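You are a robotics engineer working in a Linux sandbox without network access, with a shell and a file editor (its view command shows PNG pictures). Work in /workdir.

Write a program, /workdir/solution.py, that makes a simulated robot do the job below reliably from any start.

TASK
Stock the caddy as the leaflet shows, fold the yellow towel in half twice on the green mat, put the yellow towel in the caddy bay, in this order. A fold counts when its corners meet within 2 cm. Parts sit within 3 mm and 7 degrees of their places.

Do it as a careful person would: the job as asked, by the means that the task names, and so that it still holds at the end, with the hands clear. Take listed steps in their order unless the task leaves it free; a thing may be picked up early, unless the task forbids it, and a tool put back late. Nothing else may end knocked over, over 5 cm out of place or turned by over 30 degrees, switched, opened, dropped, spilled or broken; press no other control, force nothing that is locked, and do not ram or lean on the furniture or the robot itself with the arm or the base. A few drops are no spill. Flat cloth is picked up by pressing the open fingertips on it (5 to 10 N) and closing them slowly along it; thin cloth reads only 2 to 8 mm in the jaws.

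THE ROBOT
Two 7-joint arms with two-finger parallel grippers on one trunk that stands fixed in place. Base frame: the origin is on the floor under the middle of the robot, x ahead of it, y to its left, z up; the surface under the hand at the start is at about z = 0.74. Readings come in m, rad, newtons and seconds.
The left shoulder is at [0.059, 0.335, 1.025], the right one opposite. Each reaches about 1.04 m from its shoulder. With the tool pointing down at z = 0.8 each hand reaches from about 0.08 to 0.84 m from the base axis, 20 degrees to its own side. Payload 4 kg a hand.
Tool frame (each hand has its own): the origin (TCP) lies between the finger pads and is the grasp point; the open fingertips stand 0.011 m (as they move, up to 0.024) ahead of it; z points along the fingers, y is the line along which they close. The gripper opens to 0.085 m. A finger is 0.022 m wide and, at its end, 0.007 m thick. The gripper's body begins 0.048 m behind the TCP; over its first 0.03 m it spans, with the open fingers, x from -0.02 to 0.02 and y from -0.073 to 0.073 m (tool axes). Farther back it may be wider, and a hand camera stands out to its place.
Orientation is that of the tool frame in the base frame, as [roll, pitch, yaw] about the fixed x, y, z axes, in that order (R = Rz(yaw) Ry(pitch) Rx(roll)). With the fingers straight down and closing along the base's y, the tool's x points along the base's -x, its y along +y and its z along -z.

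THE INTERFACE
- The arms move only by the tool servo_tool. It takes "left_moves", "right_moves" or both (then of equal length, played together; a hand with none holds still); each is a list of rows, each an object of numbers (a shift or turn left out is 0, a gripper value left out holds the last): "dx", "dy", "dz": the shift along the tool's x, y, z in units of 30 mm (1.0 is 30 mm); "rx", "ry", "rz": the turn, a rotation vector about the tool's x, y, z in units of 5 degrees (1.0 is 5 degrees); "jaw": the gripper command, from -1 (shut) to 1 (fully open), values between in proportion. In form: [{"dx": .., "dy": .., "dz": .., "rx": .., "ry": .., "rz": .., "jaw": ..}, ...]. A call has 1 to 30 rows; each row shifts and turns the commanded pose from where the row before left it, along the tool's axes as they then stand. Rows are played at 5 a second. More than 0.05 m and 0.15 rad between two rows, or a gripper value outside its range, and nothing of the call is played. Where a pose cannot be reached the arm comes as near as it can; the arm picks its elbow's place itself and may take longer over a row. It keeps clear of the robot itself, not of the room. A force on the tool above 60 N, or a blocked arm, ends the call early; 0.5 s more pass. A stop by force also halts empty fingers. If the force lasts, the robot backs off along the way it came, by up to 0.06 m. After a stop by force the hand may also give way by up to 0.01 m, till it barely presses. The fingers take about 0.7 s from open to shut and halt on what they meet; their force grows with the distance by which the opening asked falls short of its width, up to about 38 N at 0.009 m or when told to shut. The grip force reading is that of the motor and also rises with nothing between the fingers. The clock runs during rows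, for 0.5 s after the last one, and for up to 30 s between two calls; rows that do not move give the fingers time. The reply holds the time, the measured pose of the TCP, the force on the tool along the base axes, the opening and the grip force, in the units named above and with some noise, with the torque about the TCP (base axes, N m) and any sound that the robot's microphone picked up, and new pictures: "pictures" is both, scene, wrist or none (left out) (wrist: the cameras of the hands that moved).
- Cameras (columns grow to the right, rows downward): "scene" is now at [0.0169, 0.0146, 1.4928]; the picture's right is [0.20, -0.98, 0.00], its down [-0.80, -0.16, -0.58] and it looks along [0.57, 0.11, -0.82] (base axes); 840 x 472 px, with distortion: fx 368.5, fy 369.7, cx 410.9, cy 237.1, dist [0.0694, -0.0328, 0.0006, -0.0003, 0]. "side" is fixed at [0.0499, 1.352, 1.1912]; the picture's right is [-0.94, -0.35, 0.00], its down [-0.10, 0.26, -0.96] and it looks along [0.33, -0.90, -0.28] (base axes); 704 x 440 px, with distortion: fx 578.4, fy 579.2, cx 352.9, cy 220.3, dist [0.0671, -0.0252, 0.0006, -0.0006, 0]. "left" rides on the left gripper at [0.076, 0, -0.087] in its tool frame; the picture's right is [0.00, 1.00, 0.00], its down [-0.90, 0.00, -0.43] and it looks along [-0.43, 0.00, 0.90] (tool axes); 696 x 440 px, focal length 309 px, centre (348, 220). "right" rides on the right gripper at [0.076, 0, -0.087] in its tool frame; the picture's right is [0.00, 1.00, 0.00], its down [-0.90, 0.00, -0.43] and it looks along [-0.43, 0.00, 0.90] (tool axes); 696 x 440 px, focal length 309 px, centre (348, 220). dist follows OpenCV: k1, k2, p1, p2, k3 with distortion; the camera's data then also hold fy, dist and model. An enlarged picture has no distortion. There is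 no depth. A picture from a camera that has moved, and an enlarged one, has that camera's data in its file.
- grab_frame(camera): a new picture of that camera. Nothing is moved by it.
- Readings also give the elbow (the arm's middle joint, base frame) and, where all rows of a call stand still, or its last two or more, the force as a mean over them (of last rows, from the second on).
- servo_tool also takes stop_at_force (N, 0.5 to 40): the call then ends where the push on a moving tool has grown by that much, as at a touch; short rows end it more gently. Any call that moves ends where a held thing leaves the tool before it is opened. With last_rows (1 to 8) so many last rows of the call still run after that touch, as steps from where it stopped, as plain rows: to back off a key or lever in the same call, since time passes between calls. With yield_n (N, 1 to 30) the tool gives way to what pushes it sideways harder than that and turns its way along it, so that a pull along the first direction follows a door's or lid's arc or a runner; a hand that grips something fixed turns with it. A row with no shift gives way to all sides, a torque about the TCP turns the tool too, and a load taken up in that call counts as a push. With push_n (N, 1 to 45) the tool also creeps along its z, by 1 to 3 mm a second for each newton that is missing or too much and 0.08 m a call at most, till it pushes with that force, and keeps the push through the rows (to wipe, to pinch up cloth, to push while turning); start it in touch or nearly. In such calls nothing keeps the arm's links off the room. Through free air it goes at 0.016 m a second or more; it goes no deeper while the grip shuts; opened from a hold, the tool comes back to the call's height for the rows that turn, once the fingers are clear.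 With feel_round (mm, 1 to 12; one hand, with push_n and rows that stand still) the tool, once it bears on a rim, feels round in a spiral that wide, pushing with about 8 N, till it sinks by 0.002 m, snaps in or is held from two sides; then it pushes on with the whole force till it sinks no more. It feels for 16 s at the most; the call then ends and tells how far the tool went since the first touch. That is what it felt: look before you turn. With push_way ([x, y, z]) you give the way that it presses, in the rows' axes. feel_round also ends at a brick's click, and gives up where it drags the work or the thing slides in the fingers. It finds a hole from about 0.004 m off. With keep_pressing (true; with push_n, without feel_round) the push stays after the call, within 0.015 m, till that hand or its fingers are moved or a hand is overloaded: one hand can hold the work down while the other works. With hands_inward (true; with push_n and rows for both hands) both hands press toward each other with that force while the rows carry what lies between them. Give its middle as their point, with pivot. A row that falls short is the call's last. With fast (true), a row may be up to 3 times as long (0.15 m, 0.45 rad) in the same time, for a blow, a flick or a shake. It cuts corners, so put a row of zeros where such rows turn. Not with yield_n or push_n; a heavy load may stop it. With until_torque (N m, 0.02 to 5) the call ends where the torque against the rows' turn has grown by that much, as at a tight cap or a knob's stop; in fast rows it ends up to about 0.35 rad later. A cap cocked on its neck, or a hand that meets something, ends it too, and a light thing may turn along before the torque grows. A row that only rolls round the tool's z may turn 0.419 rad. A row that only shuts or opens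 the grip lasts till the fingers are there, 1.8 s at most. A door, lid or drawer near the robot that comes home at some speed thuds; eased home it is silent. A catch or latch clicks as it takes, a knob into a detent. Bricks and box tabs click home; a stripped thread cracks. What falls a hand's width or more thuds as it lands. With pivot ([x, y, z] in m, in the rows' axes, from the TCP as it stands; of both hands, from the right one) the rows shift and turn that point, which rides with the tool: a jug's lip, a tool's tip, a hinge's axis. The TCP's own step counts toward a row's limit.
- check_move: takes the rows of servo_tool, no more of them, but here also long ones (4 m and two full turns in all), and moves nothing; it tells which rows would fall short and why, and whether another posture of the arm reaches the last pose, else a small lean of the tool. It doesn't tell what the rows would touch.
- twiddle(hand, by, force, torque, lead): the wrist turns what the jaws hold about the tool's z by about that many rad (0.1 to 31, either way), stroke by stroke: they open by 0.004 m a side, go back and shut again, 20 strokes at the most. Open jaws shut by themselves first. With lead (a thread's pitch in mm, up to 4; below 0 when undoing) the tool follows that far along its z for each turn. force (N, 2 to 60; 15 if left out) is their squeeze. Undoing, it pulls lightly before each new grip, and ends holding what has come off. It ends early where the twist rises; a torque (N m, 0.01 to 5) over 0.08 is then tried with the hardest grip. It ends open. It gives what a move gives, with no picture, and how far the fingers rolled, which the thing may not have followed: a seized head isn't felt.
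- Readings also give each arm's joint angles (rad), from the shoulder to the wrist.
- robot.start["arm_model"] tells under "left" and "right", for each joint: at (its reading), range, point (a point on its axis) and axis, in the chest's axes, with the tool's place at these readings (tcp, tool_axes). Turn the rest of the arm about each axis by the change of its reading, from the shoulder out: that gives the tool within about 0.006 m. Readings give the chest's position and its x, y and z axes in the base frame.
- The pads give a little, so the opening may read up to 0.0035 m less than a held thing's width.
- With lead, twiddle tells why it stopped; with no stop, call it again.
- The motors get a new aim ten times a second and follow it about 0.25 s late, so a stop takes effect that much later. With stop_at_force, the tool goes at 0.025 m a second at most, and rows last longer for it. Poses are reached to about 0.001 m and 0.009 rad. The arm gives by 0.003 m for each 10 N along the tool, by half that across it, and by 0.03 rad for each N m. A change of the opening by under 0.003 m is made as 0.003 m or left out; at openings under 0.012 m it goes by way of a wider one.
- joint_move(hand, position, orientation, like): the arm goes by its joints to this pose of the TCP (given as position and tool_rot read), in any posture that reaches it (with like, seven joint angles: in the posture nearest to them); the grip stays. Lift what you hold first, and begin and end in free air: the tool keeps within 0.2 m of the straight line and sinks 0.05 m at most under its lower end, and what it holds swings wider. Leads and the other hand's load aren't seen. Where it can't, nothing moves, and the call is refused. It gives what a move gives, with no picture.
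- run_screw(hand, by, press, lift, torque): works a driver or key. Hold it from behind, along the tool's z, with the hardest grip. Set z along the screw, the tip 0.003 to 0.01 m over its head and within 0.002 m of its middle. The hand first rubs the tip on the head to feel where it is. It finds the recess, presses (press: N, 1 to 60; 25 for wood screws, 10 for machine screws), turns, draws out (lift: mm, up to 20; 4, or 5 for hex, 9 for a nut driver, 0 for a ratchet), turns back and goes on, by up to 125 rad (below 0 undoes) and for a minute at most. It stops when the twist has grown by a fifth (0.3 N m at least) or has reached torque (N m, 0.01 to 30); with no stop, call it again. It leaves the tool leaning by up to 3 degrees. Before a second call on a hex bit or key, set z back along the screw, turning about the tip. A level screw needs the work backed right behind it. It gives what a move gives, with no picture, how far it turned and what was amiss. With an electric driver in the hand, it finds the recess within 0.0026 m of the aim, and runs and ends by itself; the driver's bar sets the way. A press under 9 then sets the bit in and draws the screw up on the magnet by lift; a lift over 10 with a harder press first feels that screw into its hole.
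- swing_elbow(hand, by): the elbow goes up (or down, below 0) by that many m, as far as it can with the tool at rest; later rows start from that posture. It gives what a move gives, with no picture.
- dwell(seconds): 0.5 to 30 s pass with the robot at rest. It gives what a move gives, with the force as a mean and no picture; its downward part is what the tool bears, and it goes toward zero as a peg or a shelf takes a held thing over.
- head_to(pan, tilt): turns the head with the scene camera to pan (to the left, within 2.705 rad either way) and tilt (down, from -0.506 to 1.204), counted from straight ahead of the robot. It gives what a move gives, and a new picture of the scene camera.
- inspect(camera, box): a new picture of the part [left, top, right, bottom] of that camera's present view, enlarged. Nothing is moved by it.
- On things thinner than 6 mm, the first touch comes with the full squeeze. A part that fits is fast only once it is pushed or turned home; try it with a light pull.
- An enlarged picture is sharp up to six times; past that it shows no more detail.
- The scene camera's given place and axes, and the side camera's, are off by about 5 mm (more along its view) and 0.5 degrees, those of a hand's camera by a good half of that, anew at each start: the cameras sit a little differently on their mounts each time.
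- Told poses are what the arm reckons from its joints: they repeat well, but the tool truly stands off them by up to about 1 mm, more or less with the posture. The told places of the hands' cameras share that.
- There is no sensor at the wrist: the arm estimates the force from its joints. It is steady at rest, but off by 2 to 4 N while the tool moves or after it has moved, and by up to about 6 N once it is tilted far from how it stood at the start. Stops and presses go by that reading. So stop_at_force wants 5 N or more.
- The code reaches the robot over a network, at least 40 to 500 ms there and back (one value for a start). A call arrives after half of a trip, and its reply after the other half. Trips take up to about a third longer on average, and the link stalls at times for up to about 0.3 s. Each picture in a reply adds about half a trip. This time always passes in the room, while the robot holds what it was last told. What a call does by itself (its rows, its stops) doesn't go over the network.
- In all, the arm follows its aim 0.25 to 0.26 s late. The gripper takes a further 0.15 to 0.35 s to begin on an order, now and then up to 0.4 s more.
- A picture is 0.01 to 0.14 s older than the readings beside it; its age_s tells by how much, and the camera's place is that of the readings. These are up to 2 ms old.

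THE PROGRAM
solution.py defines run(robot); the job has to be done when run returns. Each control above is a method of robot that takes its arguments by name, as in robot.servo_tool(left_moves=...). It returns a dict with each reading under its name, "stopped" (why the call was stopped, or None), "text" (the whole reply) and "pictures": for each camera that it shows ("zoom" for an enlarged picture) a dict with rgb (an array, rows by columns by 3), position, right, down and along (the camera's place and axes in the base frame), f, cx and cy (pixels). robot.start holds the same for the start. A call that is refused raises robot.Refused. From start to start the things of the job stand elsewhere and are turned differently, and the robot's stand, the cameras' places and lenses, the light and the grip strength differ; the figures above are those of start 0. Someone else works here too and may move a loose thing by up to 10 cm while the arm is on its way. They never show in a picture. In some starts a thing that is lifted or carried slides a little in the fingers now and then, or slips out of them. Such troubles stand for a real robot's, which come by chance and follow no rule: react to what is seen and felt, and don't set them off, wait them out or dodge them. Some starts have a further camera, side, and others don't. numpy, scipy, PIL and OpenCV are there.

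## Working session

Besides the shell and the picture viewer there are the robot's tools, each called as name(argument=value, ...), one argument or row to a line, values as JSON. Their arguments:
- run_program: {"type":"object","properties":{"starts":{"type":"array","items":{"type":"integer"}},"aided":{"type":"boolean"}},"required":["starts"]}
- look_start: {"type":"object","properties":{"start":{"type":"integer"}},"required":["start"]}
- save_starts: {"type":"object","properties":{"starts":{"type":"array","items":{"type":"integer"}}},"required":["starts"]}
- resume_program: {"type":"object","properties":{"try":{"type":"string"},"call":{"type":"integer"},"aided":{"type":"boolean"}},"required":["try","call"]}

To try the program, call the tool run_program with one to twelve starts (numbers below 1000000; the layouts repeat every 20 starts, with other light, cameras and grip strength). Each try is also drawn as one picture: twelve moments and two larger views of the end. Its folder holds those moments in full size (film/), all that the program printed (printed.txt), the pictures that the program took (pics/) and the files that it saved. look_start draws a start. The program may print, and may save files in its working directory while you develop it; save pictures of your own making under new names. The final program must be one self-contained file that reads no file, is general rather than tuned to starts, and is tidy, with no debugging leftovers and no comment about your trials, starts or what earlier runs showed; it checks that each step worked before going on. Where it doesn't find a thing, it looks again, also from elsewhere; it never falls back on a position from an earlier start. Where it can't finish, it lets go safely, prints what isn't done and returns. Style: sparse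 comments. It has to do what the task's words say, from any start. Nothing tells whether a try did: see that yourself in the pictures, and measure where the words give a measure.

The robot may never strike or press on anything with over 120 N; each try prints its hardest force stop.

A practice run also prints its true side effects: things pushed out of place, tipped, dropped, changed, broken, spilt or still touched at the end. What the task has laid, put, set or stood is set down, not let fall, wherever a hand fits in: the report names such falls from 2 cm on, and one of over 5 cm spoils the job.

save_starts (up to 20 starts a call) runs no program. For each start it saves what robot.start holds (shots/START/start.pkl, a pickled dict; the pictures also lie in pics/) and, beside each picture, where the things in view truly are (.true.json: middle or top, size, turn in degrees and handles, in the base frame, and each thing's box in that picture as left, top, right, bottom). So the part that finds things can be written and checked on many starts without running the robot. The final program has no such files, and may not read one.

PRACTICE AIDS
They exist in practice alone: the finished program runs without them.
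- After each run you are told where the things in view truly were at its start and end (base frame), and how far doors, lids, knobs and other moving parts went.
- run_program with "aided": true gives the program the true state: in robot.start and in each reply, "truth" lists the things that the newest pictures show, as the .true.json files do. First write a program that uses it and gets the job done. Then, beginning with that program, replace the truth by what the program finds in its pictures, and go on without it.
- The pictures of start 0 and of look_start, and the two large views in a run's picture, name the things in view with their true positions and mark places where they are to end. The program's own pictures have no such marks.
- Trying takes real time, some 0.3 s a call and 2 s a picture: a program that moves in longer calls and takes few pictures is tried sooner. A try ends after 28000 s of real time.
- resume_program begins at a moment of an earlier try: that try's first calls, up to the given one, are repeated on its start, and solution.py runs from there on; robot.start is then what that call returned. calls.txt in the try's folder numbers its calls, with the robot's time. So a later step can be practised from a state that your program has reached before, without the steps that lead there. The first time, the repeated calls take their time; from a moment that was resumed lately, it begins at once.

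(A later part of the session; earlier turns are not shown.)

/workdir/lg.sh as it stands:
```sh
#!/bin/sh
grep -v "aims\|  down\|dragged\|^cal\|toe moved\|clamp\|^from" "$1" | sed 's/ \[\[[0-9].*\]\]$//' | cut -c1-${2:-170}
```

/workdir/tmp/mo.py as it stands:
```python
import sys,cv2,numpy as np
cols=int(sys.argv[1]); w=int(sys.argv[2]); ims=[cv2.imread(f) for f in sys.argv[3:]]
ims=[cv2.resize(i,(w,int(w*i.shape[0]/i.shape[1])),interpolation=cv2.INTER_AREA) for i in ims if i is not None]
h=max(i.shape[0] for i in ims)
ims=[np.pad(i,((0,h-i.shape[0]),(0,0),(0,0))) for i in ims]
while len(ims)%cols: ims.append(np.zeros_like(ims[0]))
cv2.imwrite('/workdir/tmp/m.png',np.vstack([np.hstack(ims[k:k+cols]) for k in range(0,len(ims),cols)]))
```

```bash
cd /workdir; grep -l "plough_fold\|fold_two\|def fold2" exp/*.py runs/*/solution.py | tr '\n' ' '; echo; cat exp/q3.py exp/q2.py | cut -c1-200; for r in 061 062 063 064; do echo "## $r"; ./lg.sh runs/${r}_start6/log.txt 150 | tail -12; done
```

```text
exp/e12.py exp/s2.py exp/s3.py runs/018_start9/solution.py runs/070_start7/solution.py runs/071_start7/solution.py 


def lane(b, cloth, k, out_k, along):
    """Corner k of the quad by bearing; stroke along x (0) or y (1), this far from the corner."""
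    q = sorted(cloth.quad(), key=lambda q: wrap(bearing(q - cloth.centre)))
    a, n = q[k], q[[3, 2, 1, 0][k] if out_k == 0 else [1, 0, 3, 2][k]]
    side = unit(n - a)
    out = left_of(side) * np.sign(left_of(side) @ (a - cloth.centre))
    xy = a + along * side - 0.06 * out
    xy = xy + out * cloth.reach(xy, out, np.outer(np.linspace(-0.004, 0.004, 3), side))
    g = min(Grip(xy + 0.026 * out, -out, 0.082).ways("left", b.posts()), key=lambda g: g.cost)
    b.iron({"left": g}, V["lift"], V["force"])


def run(robot):
    b = resumed(robot)
    cloth = state(b, "start")
    for n, l in enumerate(V["lanes"]):
        lane(b, cloth, *l)
        b.rise(["left"])
        cloth = state(b, "lane %s" % (l,))
        drawing("it%02d" % n, b.view, cloth)
    corner_pics(b, "c00", cloth)


def regrip(b, cloth, far, diagonal):
    quad = sorted(cloth.quad(), key=lambda q: q[0])
    ends = sorted(quad[2:] if far else quad[:2], key=lambda q: -q[1])
    way = -X if far else X
    ways = []
    for h, q in zip(HANDS, ends):
        i = np.argmax(cloth.rim @ unit(q - cloth.centre))
        ways.append(tip_grips(cloth, i, cloth.inward(i) if diagonal else way, 0.3, False, h, b.posts()))
    grips, cost = best_pair(*ways)
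    log("grips", cost, [(round(bearing(g.closing), 2), g.side) for g in grips.values()])
    b.spread(grips, way, True)


def combed(b, cloth, tilts):
    quad = sorted(cloth.quad(), key=lambda q: wrap(bearing(q - cloth.centre)))
    for q, tilt in zip(quad, tilts):
        b.comb([(q, unit(q - cloth.centre))], tilt)
    b.rise(["left"])


def run(robot):
    b = resumed(robot)
    cloth = state(b, "start")
    combed(b, cloth, (0.3, 0.3, 0.3, 0.3))
    cloth = state(b, "combed")
    for n, (far, diagonal) in enumerate(((0, 1), (0, 1), (1, 1))):
        try:
            regrip(b, cloth, far, diagonal)
        except Lost:
            log("lost")
            b.recover()
        cloth = state(b, "laid %d %d" % (far, diagonal))
        corner_pics(b, "c%d0" % n, cloth)
        combed(b, cloth, (0.3, 0.3, 0.3, 0.3))
        cloth = state(b, "combed")
        corner_pics(b, "c%d1" % n, cloth)
        log(b.state["clock"])
## 061
1 over [627, 134, 50]
2 press 8 0 0.006 F [-3.6  3.6  8.6] [628, 134, 3]
3 off [627, 135, 45]
4 press 35 0 0.006 F [-11.9   6.8  35.3] [629, 134, 2]
5 off [628, 134, 28]
6 press 35 25 0.006 F [-13.1   6.7  34.6] [629, 134, 2]
7 off [627, 135, 28]
8 press 35 5 0.016 F [-14.6   8.2  34.5] [621, 141, 2]
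9 off [621, 141, 28]
10 press 35 5 0.0 F [-14.6   7.1  35.6] [633, 130, 2]
11 off [632, 131, 26]
12 later [632, 131, 26]
## 062
  * start 1.04 [303, 329] stray 8 nr3 r8 z5 s7 | fr0 r17 z12 s11 | fl1 r7 z1 s8 | nl2 r7 z1 s4
grips 0.032271085442121504 [(-0.85, 0.0), (0.72, 0.0)]
   pinched [0.002, 0.0]
lost
  * laid 0 1 1.04 [303, 330] stray 8 nr3 r17 z13 s12 | fr0 r18 z13 s11 | fl1 r7 z1 s8 | nl2 r8 z1 s6
## 063
193.3
grips 0.14334729075987984 [(-0.64, 0.0), (1.08, -0.1)]
   pinched [0.0024, 0.0]
lost
  * laid 0 1 0.91 [298, 319] stray 35 nr0 r13 z1 s16 | fr3 r13 z3 s3 | fl2 r47 z7 s5 | nl1 r27 z1 s18
  * combed 0.89 [295, 315] stray 33 nr0 r11 z1 s10 | fr3 r20 z3 s3 | fl2 r42 z6 s6 | nl1 r24 z1 s8
245.8
grips 0.22563440450646727 [(-2.56, 0.0), (2.39, -0.2)]
   pinched [0.0032, 0.0044]
  * laid 1 1 0.65 [234, 297] stray 12 nr3 r13 z-71 s12 | fr0 r23 z9 s19 | fl1 r24 z14 s17 | nl2 r37 z-93 s4
  * combed 0.60 [205, 302] stray 28 nr3 r26 z-102 s37 | fr0 r15 z11 s10 | fl1 r12 z15 s10 | nl2 r21 z-137 s5
310.5
## 064
  * start 0.94 [302, 325] stray 28 nr0 r6 z1 s6 | fr3 r20 z2 s1 | fl2 r33 z10 s10 | nl1 r8 z6 s7
   ironed [(1.4, 8.3, 0.0)]
      > 176.6 stopped in row 2 (left hand): the held thing left the tool
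  * lane (1, 0, 0.018) 1.02 [302, 330] stray 14 nr0 r6 z1 s6 | fr3 r31 z18 s20 | fl2 r14 z13 s8 | nl1 r7 z6 s7
   ironed [(0.3, 8.4, 0.0)]
  * lane (2, 0, 0.018) 1.03 [301, 331] stray 13 nr0 r6 z1 s7 | fr3 r30 z18 s18 | fl2 r11 z10 s4 | nl1 r7 z4 s7
   ironed [(0.3, 9.0, 0.0)]
  * lane (1, 0, 0.15) 1.03 [302, 331] stray 12 nr0 r6 z1 s7 | fr3 r28 z18 s17 | fl2 r7 z12 s3 | nl1 r7 z4 s7
   ironed [(0.2, 7.3, 0.0)]
  * lane (1, 0, 0.018) 1.03 [302, 330] stray 5 nr0 r7 z1 s6 | fr3 r3 z11 s2 | fl2 r7 z12 s3 | nl1 r8 z4 s7
   ironed [(0.7, 7.3, -0.05)]
  * lane (1, 1, 0.018) 1.04 [302, 331] stray 5 nr0 r6 z1 s6 | fr3 r0 z10 s1 | fl2 r8 z12 s5 | nl1 r7 z4 s7
```

```bash
cd /workdir; cat exp/s2.py exp/s3.py | cut -c1-200; for r in 070 071; do echo "## $r"; ./lg.sh runs/${r}_start7/log.txt 150 | tail -14; done; ./lg.sh runs/018_start9/log.txt 150 | tail -30; cat exp/points.json | cut -c1-1500
```

```text
def plough_fold(self, cloth):
    quad = cloth.quad()
    a, b, c, d = max((np.roll(quad, k, 0) for k in range(4)), key=lambda q: unit(q[0] + q[1] - q[2] - q[3])[1])
    along = unit(a + b - c - d)
    swing = wrap(-bearing(along))
    lanes = np.outer(np.linspace(-0.008, 0.008, 3), left_of(along))
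    ways = []
    for h, xy, out, w in zip(HANDS, ((a + b) / 2, (c + d) / 2), (along, -along), V.get("w", (0.037, 0.033))):
        xy = xy + V.get("shift", 0.0075) * left_of(along)
        ways.append(Grip(xy + out * (cloth.reach(xy, out, lanes) + 0.007), -out, w, 0.1).ways(h, self.posts(), swing))
    grips, _ = best_pair(*ways)
    log("   plough", [(round(g.yaw, 2), g.side) for g in grips.values()])
    self.hover(grips)
    for h, g in grips.items():
        close = self.close_look(h, g.xy, 0.08)
        toe = g.xy - g.closing * (close.reach(g.xy, -g.closing, lanes) + 0.007)
        log("   toe moved", mm((toe - g.xy) @ g.closing))
        if norm(toe - g.xy) < 0.012:
            g.xy = toe
    aims(self, grips)
    self.clamp(grips)
    bar, drop = Bar(self), cloth.box()[1] / 2 - 0.017
    end = np.array([placed(self.caddy, BAY)[0] - 0.004, self.mat[1] - 0.14])
    bar.go((bar.middle, drop + 0.03), speed=0.1)
    hanging(self)
    snap(self, "hang%02d" % self.round, self.robot.grab_frame(camera="scene"), "scene")
    bar.lay(end, -Y, drop, 0.1, 0.011, 0.0)
    gaps(self, "laid", -Y, X, True)
    self.let_go({"left": X, "right": -X}, 0.02, V.get("sweep", 0.02))
    gaps(self, "fold2", -Y, X, True)


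def run(robot):
    b = resumed(robot)
    cloth = status(b, 0)
    state(b, "", cloth)
    b.first_fold(b.line_grips(cloth.quad(), SKEW, (0.021, 0.021)))
    cloth = status(b, 1)
    plough_fold(b, cloth)
    cloth = status(b, 2)
    corner_zoom(b, cloth)
    corner_zoom(b, cloth, "cy02", (-1, 1))


def exposure(b, grip):
    c = np.array(towel(b)["own_corners"])[:, :2]
    q = np.c_[(c - grip.xy) @ grip.closing, (c - grip.xy) @ left_of(grip.closing)]
    return np.mean([np.ptp(q[q[:, 0] * s > 0, 1]) for s in (1, -1)])


def slip_out(self, way):
    """The upper finger lifts off the leaning ridge, and the lower one is drawn out from under it."""
    paths = {}
    for h in HANDS:
        p, R = self.pos(h), self.rot(h)
        upper = R[:, 1] * np.sign(R[2, 1])
        paths[h] = [(p + 0.004 * upper, None, 0.012), (p + 0.007 * upper, None, 0.018), (None,), (None,), (p + 0.007 * upper + at(0.02 * way, 0.002),), (p + at(0.035 * way, 0.05),)]
    self.go(paths, speed=0.06)
    self.rise(HANDS)


def fold2(self, grips, length):
    self.hover(grips)
    self.centre_grip("left", grips["left"], -0.005)
    zoom(self, "left", "zb%02d" % self.round)
    self.centre_grip("right", grips["right"], 0.011)
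    aims(self, grips)
    back = V.get("unroll", 1.0) * exposure(self, grips["left"])
    log("   back", mm(back))
    self.gather({"left": grips["left"]})
    p, inward = self.pos("left"), -left_of(grips["left"].closing)
    self.go({"left": [(p + 0.005 * UP,), (p + 0.03 * UP, None, 0.036), (p + at((0.022 + back) * inward, 0.03),)]}, speed=0.08)
    zoom(self, "left", "zg%02d" % self.round)
    self.move("left", p + at((0.022 + back) * inward, 0.006), speed=0.06)
    still = {"jaw": self.jaw["left"]}
    self.play({"left": [still] * 3 + [dict(still, **dict(zip(("dx", "dy", "dz"), self.rot("left").T @ at(-back * inward, 0) / 4 / 0.03)))] * 4}, push_n=4)
    log("   dragged", round(1000 * (self.fingertips("left")[2] - MAT), 1), self.force("left"))
    self.move("left", at(self.pos("left"), p[2] + 0.004))
    zoom(self, "left", "zh%02d" % self.round)
    gaps(self, "unrolled", inward, grips["left"].closing, True)
    grips["right"].xy = grips["right"].xy - back / 2 * inward
    self.gather({"right": grips["right"]})
    self.nip(grips, 0.0026)
    bar, drop = Bar(self), length / 2 - 0.017
    end = np.array([placed(self.caddy, BAY)[0] - 0.004, self.mat[1] - 0.14])
    bar.go((bar.middle, drop + 0.03), speed=0.1)
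    hanging(self)
    bar.go((end + (drop + 0.08) * Y, drop + 0.03), angle=0.0, speed=0.1)
    bar.lean = V.get("tilt", 0.8) * Y
    bar.lay(end, -Y, drop, 0.1, 0.014, 0.0)
    show(self, "laid")
    gaps(self, "laid", -Y, X, True)
    slip_out(self, -Y)
    gaps(self, "fold2", -Y, X, True)


def run(robot):
    b = resumed(robot)
    cloth = status(b, 0)
    state(b, "", cloth)
    b.first_fold(b.line_grips(cloth.quad(), SKEW, (0.021, 0.021)))
    cloth = status(b, 1)
    fold2(b, b.line_grips(cloth.quad(), 0.0, (0.02, 0.011)), cloth.box()[1])
    cloth = status(b, 2)
    corner_zoom(b, cloth)
## 070
=== 0 161.2 folds 0 area 1.01 box [296, 338] short [1, 6, 2, 8] stray 12 0.96
  *  1.01 [296, 338] stray 12 nr2 r12 z13 s2 | fr1 r11 z1 s8 | fl0 r6 z1 s1 | nl3 r2 z3 s6
   centre left moved [-1, 0] edge 323
   centre right moved [-12, 1] edge 331
   pinched [0.0021, 0.0021]
   gaps fold1 [((0, 3), [0, -2, 4]), ((1, 2), [0, 1, 7])]
   gaps rolled [((0, 3), [8, 1, 4]), ((1, 2), [3, 4, 7])]
=== 1 203.1 folds 1 area 0.54 box [173, 306] short [9, 9, 1, 1] stray 7 0.51
   plough [(-2.89, 0.0), (0.25, 0.05)]
   pinched [0.0021, 0.0021]
   hanging
   gaps laid max 83 [(0, [0, 0, 1]), (3, [81, 17, 2]), (1, [5, -9, 7]), (2, [14, -8, 15])]
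   gaps fold2 max 84 [(0, [0, 0, 1]), (3, [82, 18, 1]), (1, [5, -9, 7]), (2, [16, -8, 16])]
=== 2 243.7 folds 2 area 0.29 box [170, 178] short [7, 8, 1, 18] stray 12 0.27
## 071
=== 1 203.5 folds 1 area 0.54 box [173, 305] short [6, 9, 2, 1] stray 7 0.51
   centre left moved [-3, -26] edge 300
   centre right moved [-5, 4] edge 297
   back 8
   gaps unrolled [((0, 3), [5, 5, 3]), ((1, 2), [11, -7, 8])]
   pinched [0.0044, 0.0021]
   hanging
laid t 249.7 
    left [482, 190, 776] yaw -178 lean 35 F [-2.8, 1.4, -0.5] w 0.0039 g 36.8
    right [349, 188, 777] yaw -178 lean 39 F [2.2, 0.6, 0.0] w 0.0021 g 37.9
    towel [[494, 332, 766], [482, 335, 771], [474, 329, 775], [486, 320, 755]] 0.25 0.775
   gaps laid max 25 [(3, [0, 0, 13]), (0, [-12, 8, 24]), (1, [-15, -4, 29]), (2, [-9, -12, 33])]
   gaps fold2 max 23 [(3, [0, 0, 13]), (0, [-14, 9, 22]), (1, [-16, -3, 28]), (2, [-11, -10, 31])]
=== 2 257.9 folds 2 area 0.28 box [161, 175] short [8, 6, 4, 7] stray 6 0.27
    right [636, -28, 818] yaw 89 lean 5 F [-0.2, 0.6, -0.9] w 0.0239 g 0.0
    towel [[627, -30, 754], [629, -38, 749], [630, -46, 758], [632, -23, 762]] 0.26 0.774
===  F2 area 0.28 0.26
[[0, 9, 16, 11], [9, 0, 12, 20], [16, 12, 0, 23], [11, 20, 23, 0]]
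grips [(np.float64(-99.0), array([ 4., -3.])), (np.float64(81.0), array([4., 2.]))]
ploughed t 170.5 
    left [536, 101, 768] yaw -99 lean 5 F [-6.8, 0.3, 4.4] w 0.0161 g 2.3
    right [514, -37, 769] yaw 82 lean 5 F [-3.9, 1.0, 7.2] w 0.0169 g 3.3
    towel [[626, -33, 753], [629, -38, 748], [631, -47, 756], [631, -24, 762]] 0.22 0.773
pinched t 172.9 
    left [537, 102, 777] yaw -98 lean 5 F [-1.0, 1.4, -0.6] w 0.0117 g 20.4
    right [515, -38, 778] yaw 82 lean 4 F [-1.4, 1.1, -2.0] w 0.0039 g 22.6
    towel [[620, -39, 752], [629, -38, 748], [629, -48, 756], [630, -25, 761]] 0.21 0.78
hang t 181.4 
    left [492, -140, 985] yaw -90 lean 5 F [-3.9, -2.2, -2.5] w 0.0117 g 20.5
    right [493, -282, 986] yaw 90 lean 4 F [-0.7, 1.6, -0.5] w 0.0039 g 23.3
    towel [[510, -275, 861], [504, -255, 836], [509, -269, 847], [513, -250, 845]] 0.07 0.988
laid t 186.9 
    left [357, -140, 782] yaw -89 lean 5 F [-0.8, 0.2, 0.8] w 0.0117 g 20.8
    right [358, -280, 780] yaw 91 lean 5 F [-1.2, 1.2, -0.1] w 0.0039 g 22.9
    towel [[462, -273, 758], [457, -257, 752], [449, -271, 757], [463, -247, 762]] 0.2 0.786
opened t 188.3 
    left [346, -140, 782] yaw -89 lean 5 F [-1.9, 1.9, -1.3] w 0.0185 g 0.1
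    right [348, -280, 780] yaw 91 lean 5 F [0.4, 1.9, -0.4] w 0.02 g 0.0
    towel [[458, -271, 759], [455, -253, 750], [449, -267, 755], [461, -243, 761]] 0.21 0.786
let go t 190.1 
    left [338, -140, 823] yaw -89 lean 5 F [-0.8, 1.5, -1.0] w 0.0185 g 0.0
    right [338, -279, 820] yaw 91 lean 5 F [0.8, -1.0, -1.2] w 0.02 g 0.0
    towel [[457, -271, 759], [455, -253, 751], [448, -268, 755], [461, -243, 761]] 0.25 0.786
=== BAY 0.25
{"065_start5:69": [145.1, [[[0.00065, 0.00082, -0.00441, -0.00102, 0.00061, 0.00021], [0.00024, 0.00306, 0.00093, -0.00098, 0.00025, 9e-05]], [0.4752, -0.2095, 0.0008], [0.5032, 0.1345]]], "065_start7:74": [160.2, [[[0.00047, -0.00307, 0.00279, 0.00025, -4e-05, -7e-05], [-0.00021, 0.00065, 0.00094, 0.0, -0.0003, -0.0001]], [0.4749, -0.0097, -0.0009], [0.5029, 0.3423]]], "065_start10:129": [273.6, [[[-0.00029, -0.003, 0.0023, 0.00103, -0.00015, -5e-05], [0.00169, 0.00067, -0.00491, -0.00036, 0.00038, 2e-05]], [0.4252, -0.0608, -0.0002], [0.4532, 0.2912]]], "065_start11:101": [218.6, [[[-0.00097, 0.00025, 0.00123, -0.00062, -0.00102, -0.00037], [0.00035, -0.00079, 0.00406, 0.00019, 0.00114, 0.00046]], [0.4745, -0.1092, -0.0], [0.5025, 0.2348]]], "065_start4:144": [304.2, [[[0.00247, 0.00109, -0.00205, -0.00046, 0.00084, 0.00021], [0.00137, 0.00043, 0.00933, -3e-05, 0.00121, 0.00043]], [0.525, -0.0586, -0.0017], [0.557, 0.2934]]], "065_start9:207": [435.9, [[[-0.0032, -0.0003, 0.00069, -1e-05, -0.00062, -9e-05], [0.0005, -0.00081, 0.00072, 0.00076, 8e-05, -1e-05]], [0.4755, -0.2102, 0.0006], [0.5035, 0.1378]]], "065_start2:163": [339.3, [[[0.0012, -0.00062, -0.00152, 8e-05, 0.00109, 0.00037], [0.00182, 0.00039, 0.00498, 0.0, 0.00111, 0.00035]], [0.5754, -0.1094, -0.0015], [0.6114, 0.2226]]], "065_start8:213": [486.4, [[[-0.0017, 0.0002, -0.00774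, -0.00039, -0.00108, -0.00032], [0.0002, -0.00263, 0.00087, 0.0013, 0.00034, 0.00014]], [0.5249, -0.0601, -0.0044], [0.5569, 0.2879]]],
```

```bash
cd /workdir; L=""; for p in 1:06:07 4:09:10 9:05:06 3:06:07 5:08:09 7:08:09; do IFS=: read s a b <<<"$p"; R=runs/078_start$s; L="$L $R/zg$a.jpg $R/zh$a.jpg $R/hang$a.jpg $R/it$b.jpg"; done; python3 tmp/mo.py 4 400 $L; for s in 1 4 9 3 5 7 0 2 6; do grep -h "hanging" runs/078_start$s/log.txt | head -1; done
```

```text
   hanging [[622, 261, 47], [649, 185, 4], [570, 130, 1], [601, 231, 45]]
   hanging [[588, 229, 1], [541, 276, 31], [510, 284, 30], [498, 220, 1]]
   hanging [[496, 75, 1], [590, 102, 1], [547, 157, 36], [501, 136, 34]]
   hanging [[472, 184, 6], [590, 223, 2], [618, 219, 1], [481, 170, 4]]
   hanging [[507, 141, 31], [522, 151, 38], [511, 164, 28], [521, 146, 30]]
   hanging [[518, 352, 31], [509, 344, 33], [501, 353, 47], [521, 354, 53]]
   hanging [[558, 315, 29], [567, 310, 33], [546, 326, 35], [560, 318, 31]]
   hanging [[567, 226, 29], [586, 229, 39], [549, 223, 35], [567, 218, 32]]
   hanging [[517, 284, 32], [502, 278, 39], [523, 289, 35], [519, 283, 27]]
```

View /workdir/tmp/m.png

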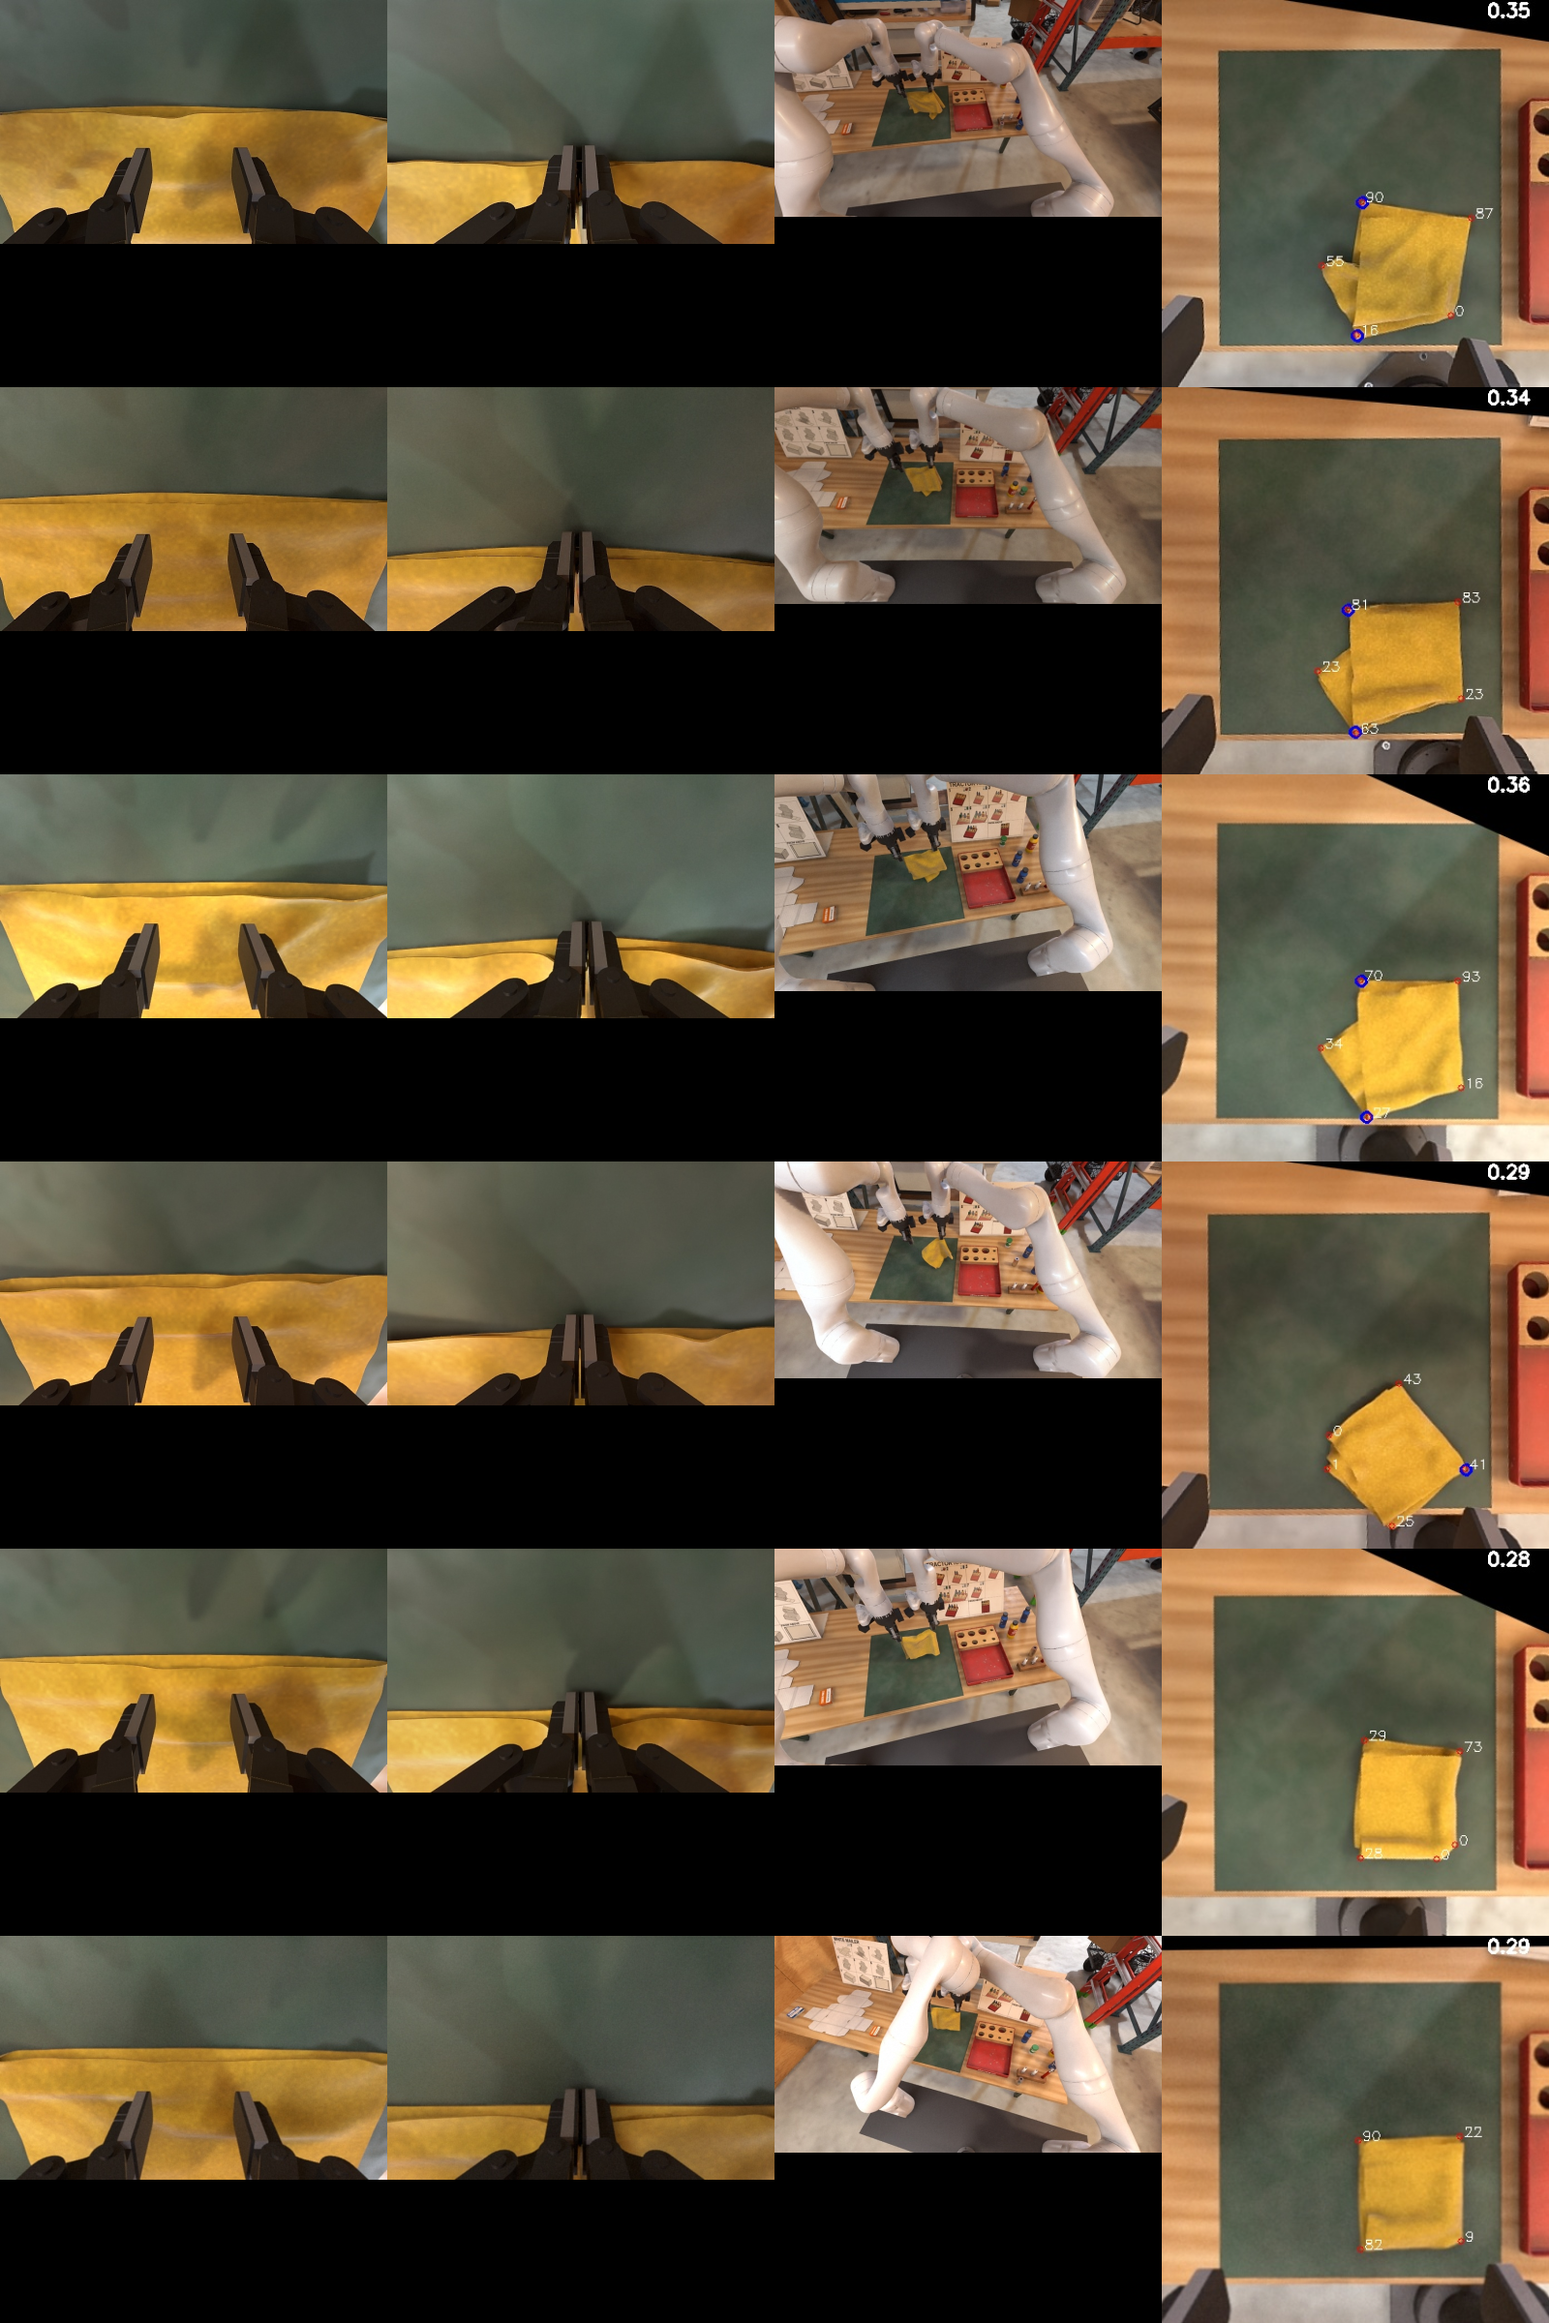

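```bash
cd /workdir; R=runs/070_start7; ls $R $R/film; grep -E "hanging|aims|pinched|toe" $R/log.txt | tail -5; python3 tmp/mo.py 3 520 $R/hang*.jpg $R/it01.jpg $R/it02.jpg $R/cz*.jpg $R/cy02.jpg $(ls $R/film/* | tail -4)
```

```text
runs/070_start7:
calls.txt
cy02.jpg
cy02.pkl
cz03.jpg
cz03.pkl
film
film.png
hang02.jpg
it00.jpg
it01.jpg
it02.jpg
log.txt
pics
printed.txt
solution.py
zc02.jpg

runs/070_start7/film:
00_157s.png
01_166s.png
02_176s.png
03_189s.png
04_193s.png
05_201s.png
06_224s.png
07_224s.png
08_224s.png
09_234s.png
10_240s.png
11_244s.png
   toe moved 1
   toe moved 2
   aims {'left': [(-5, 152), (-4, -146), (0, -142), (3, 153)], 'right': [(147, -152), (145, 146), (142, 142), (139, -153)]} [(-2.89, 0.0), (0.25, 0.05)]
   pinched [0.0021, 0.0021]
   hanging [[496, 347, 29], [476, 344, 42], [469, 349, 55], [539, 361, 52]]
```

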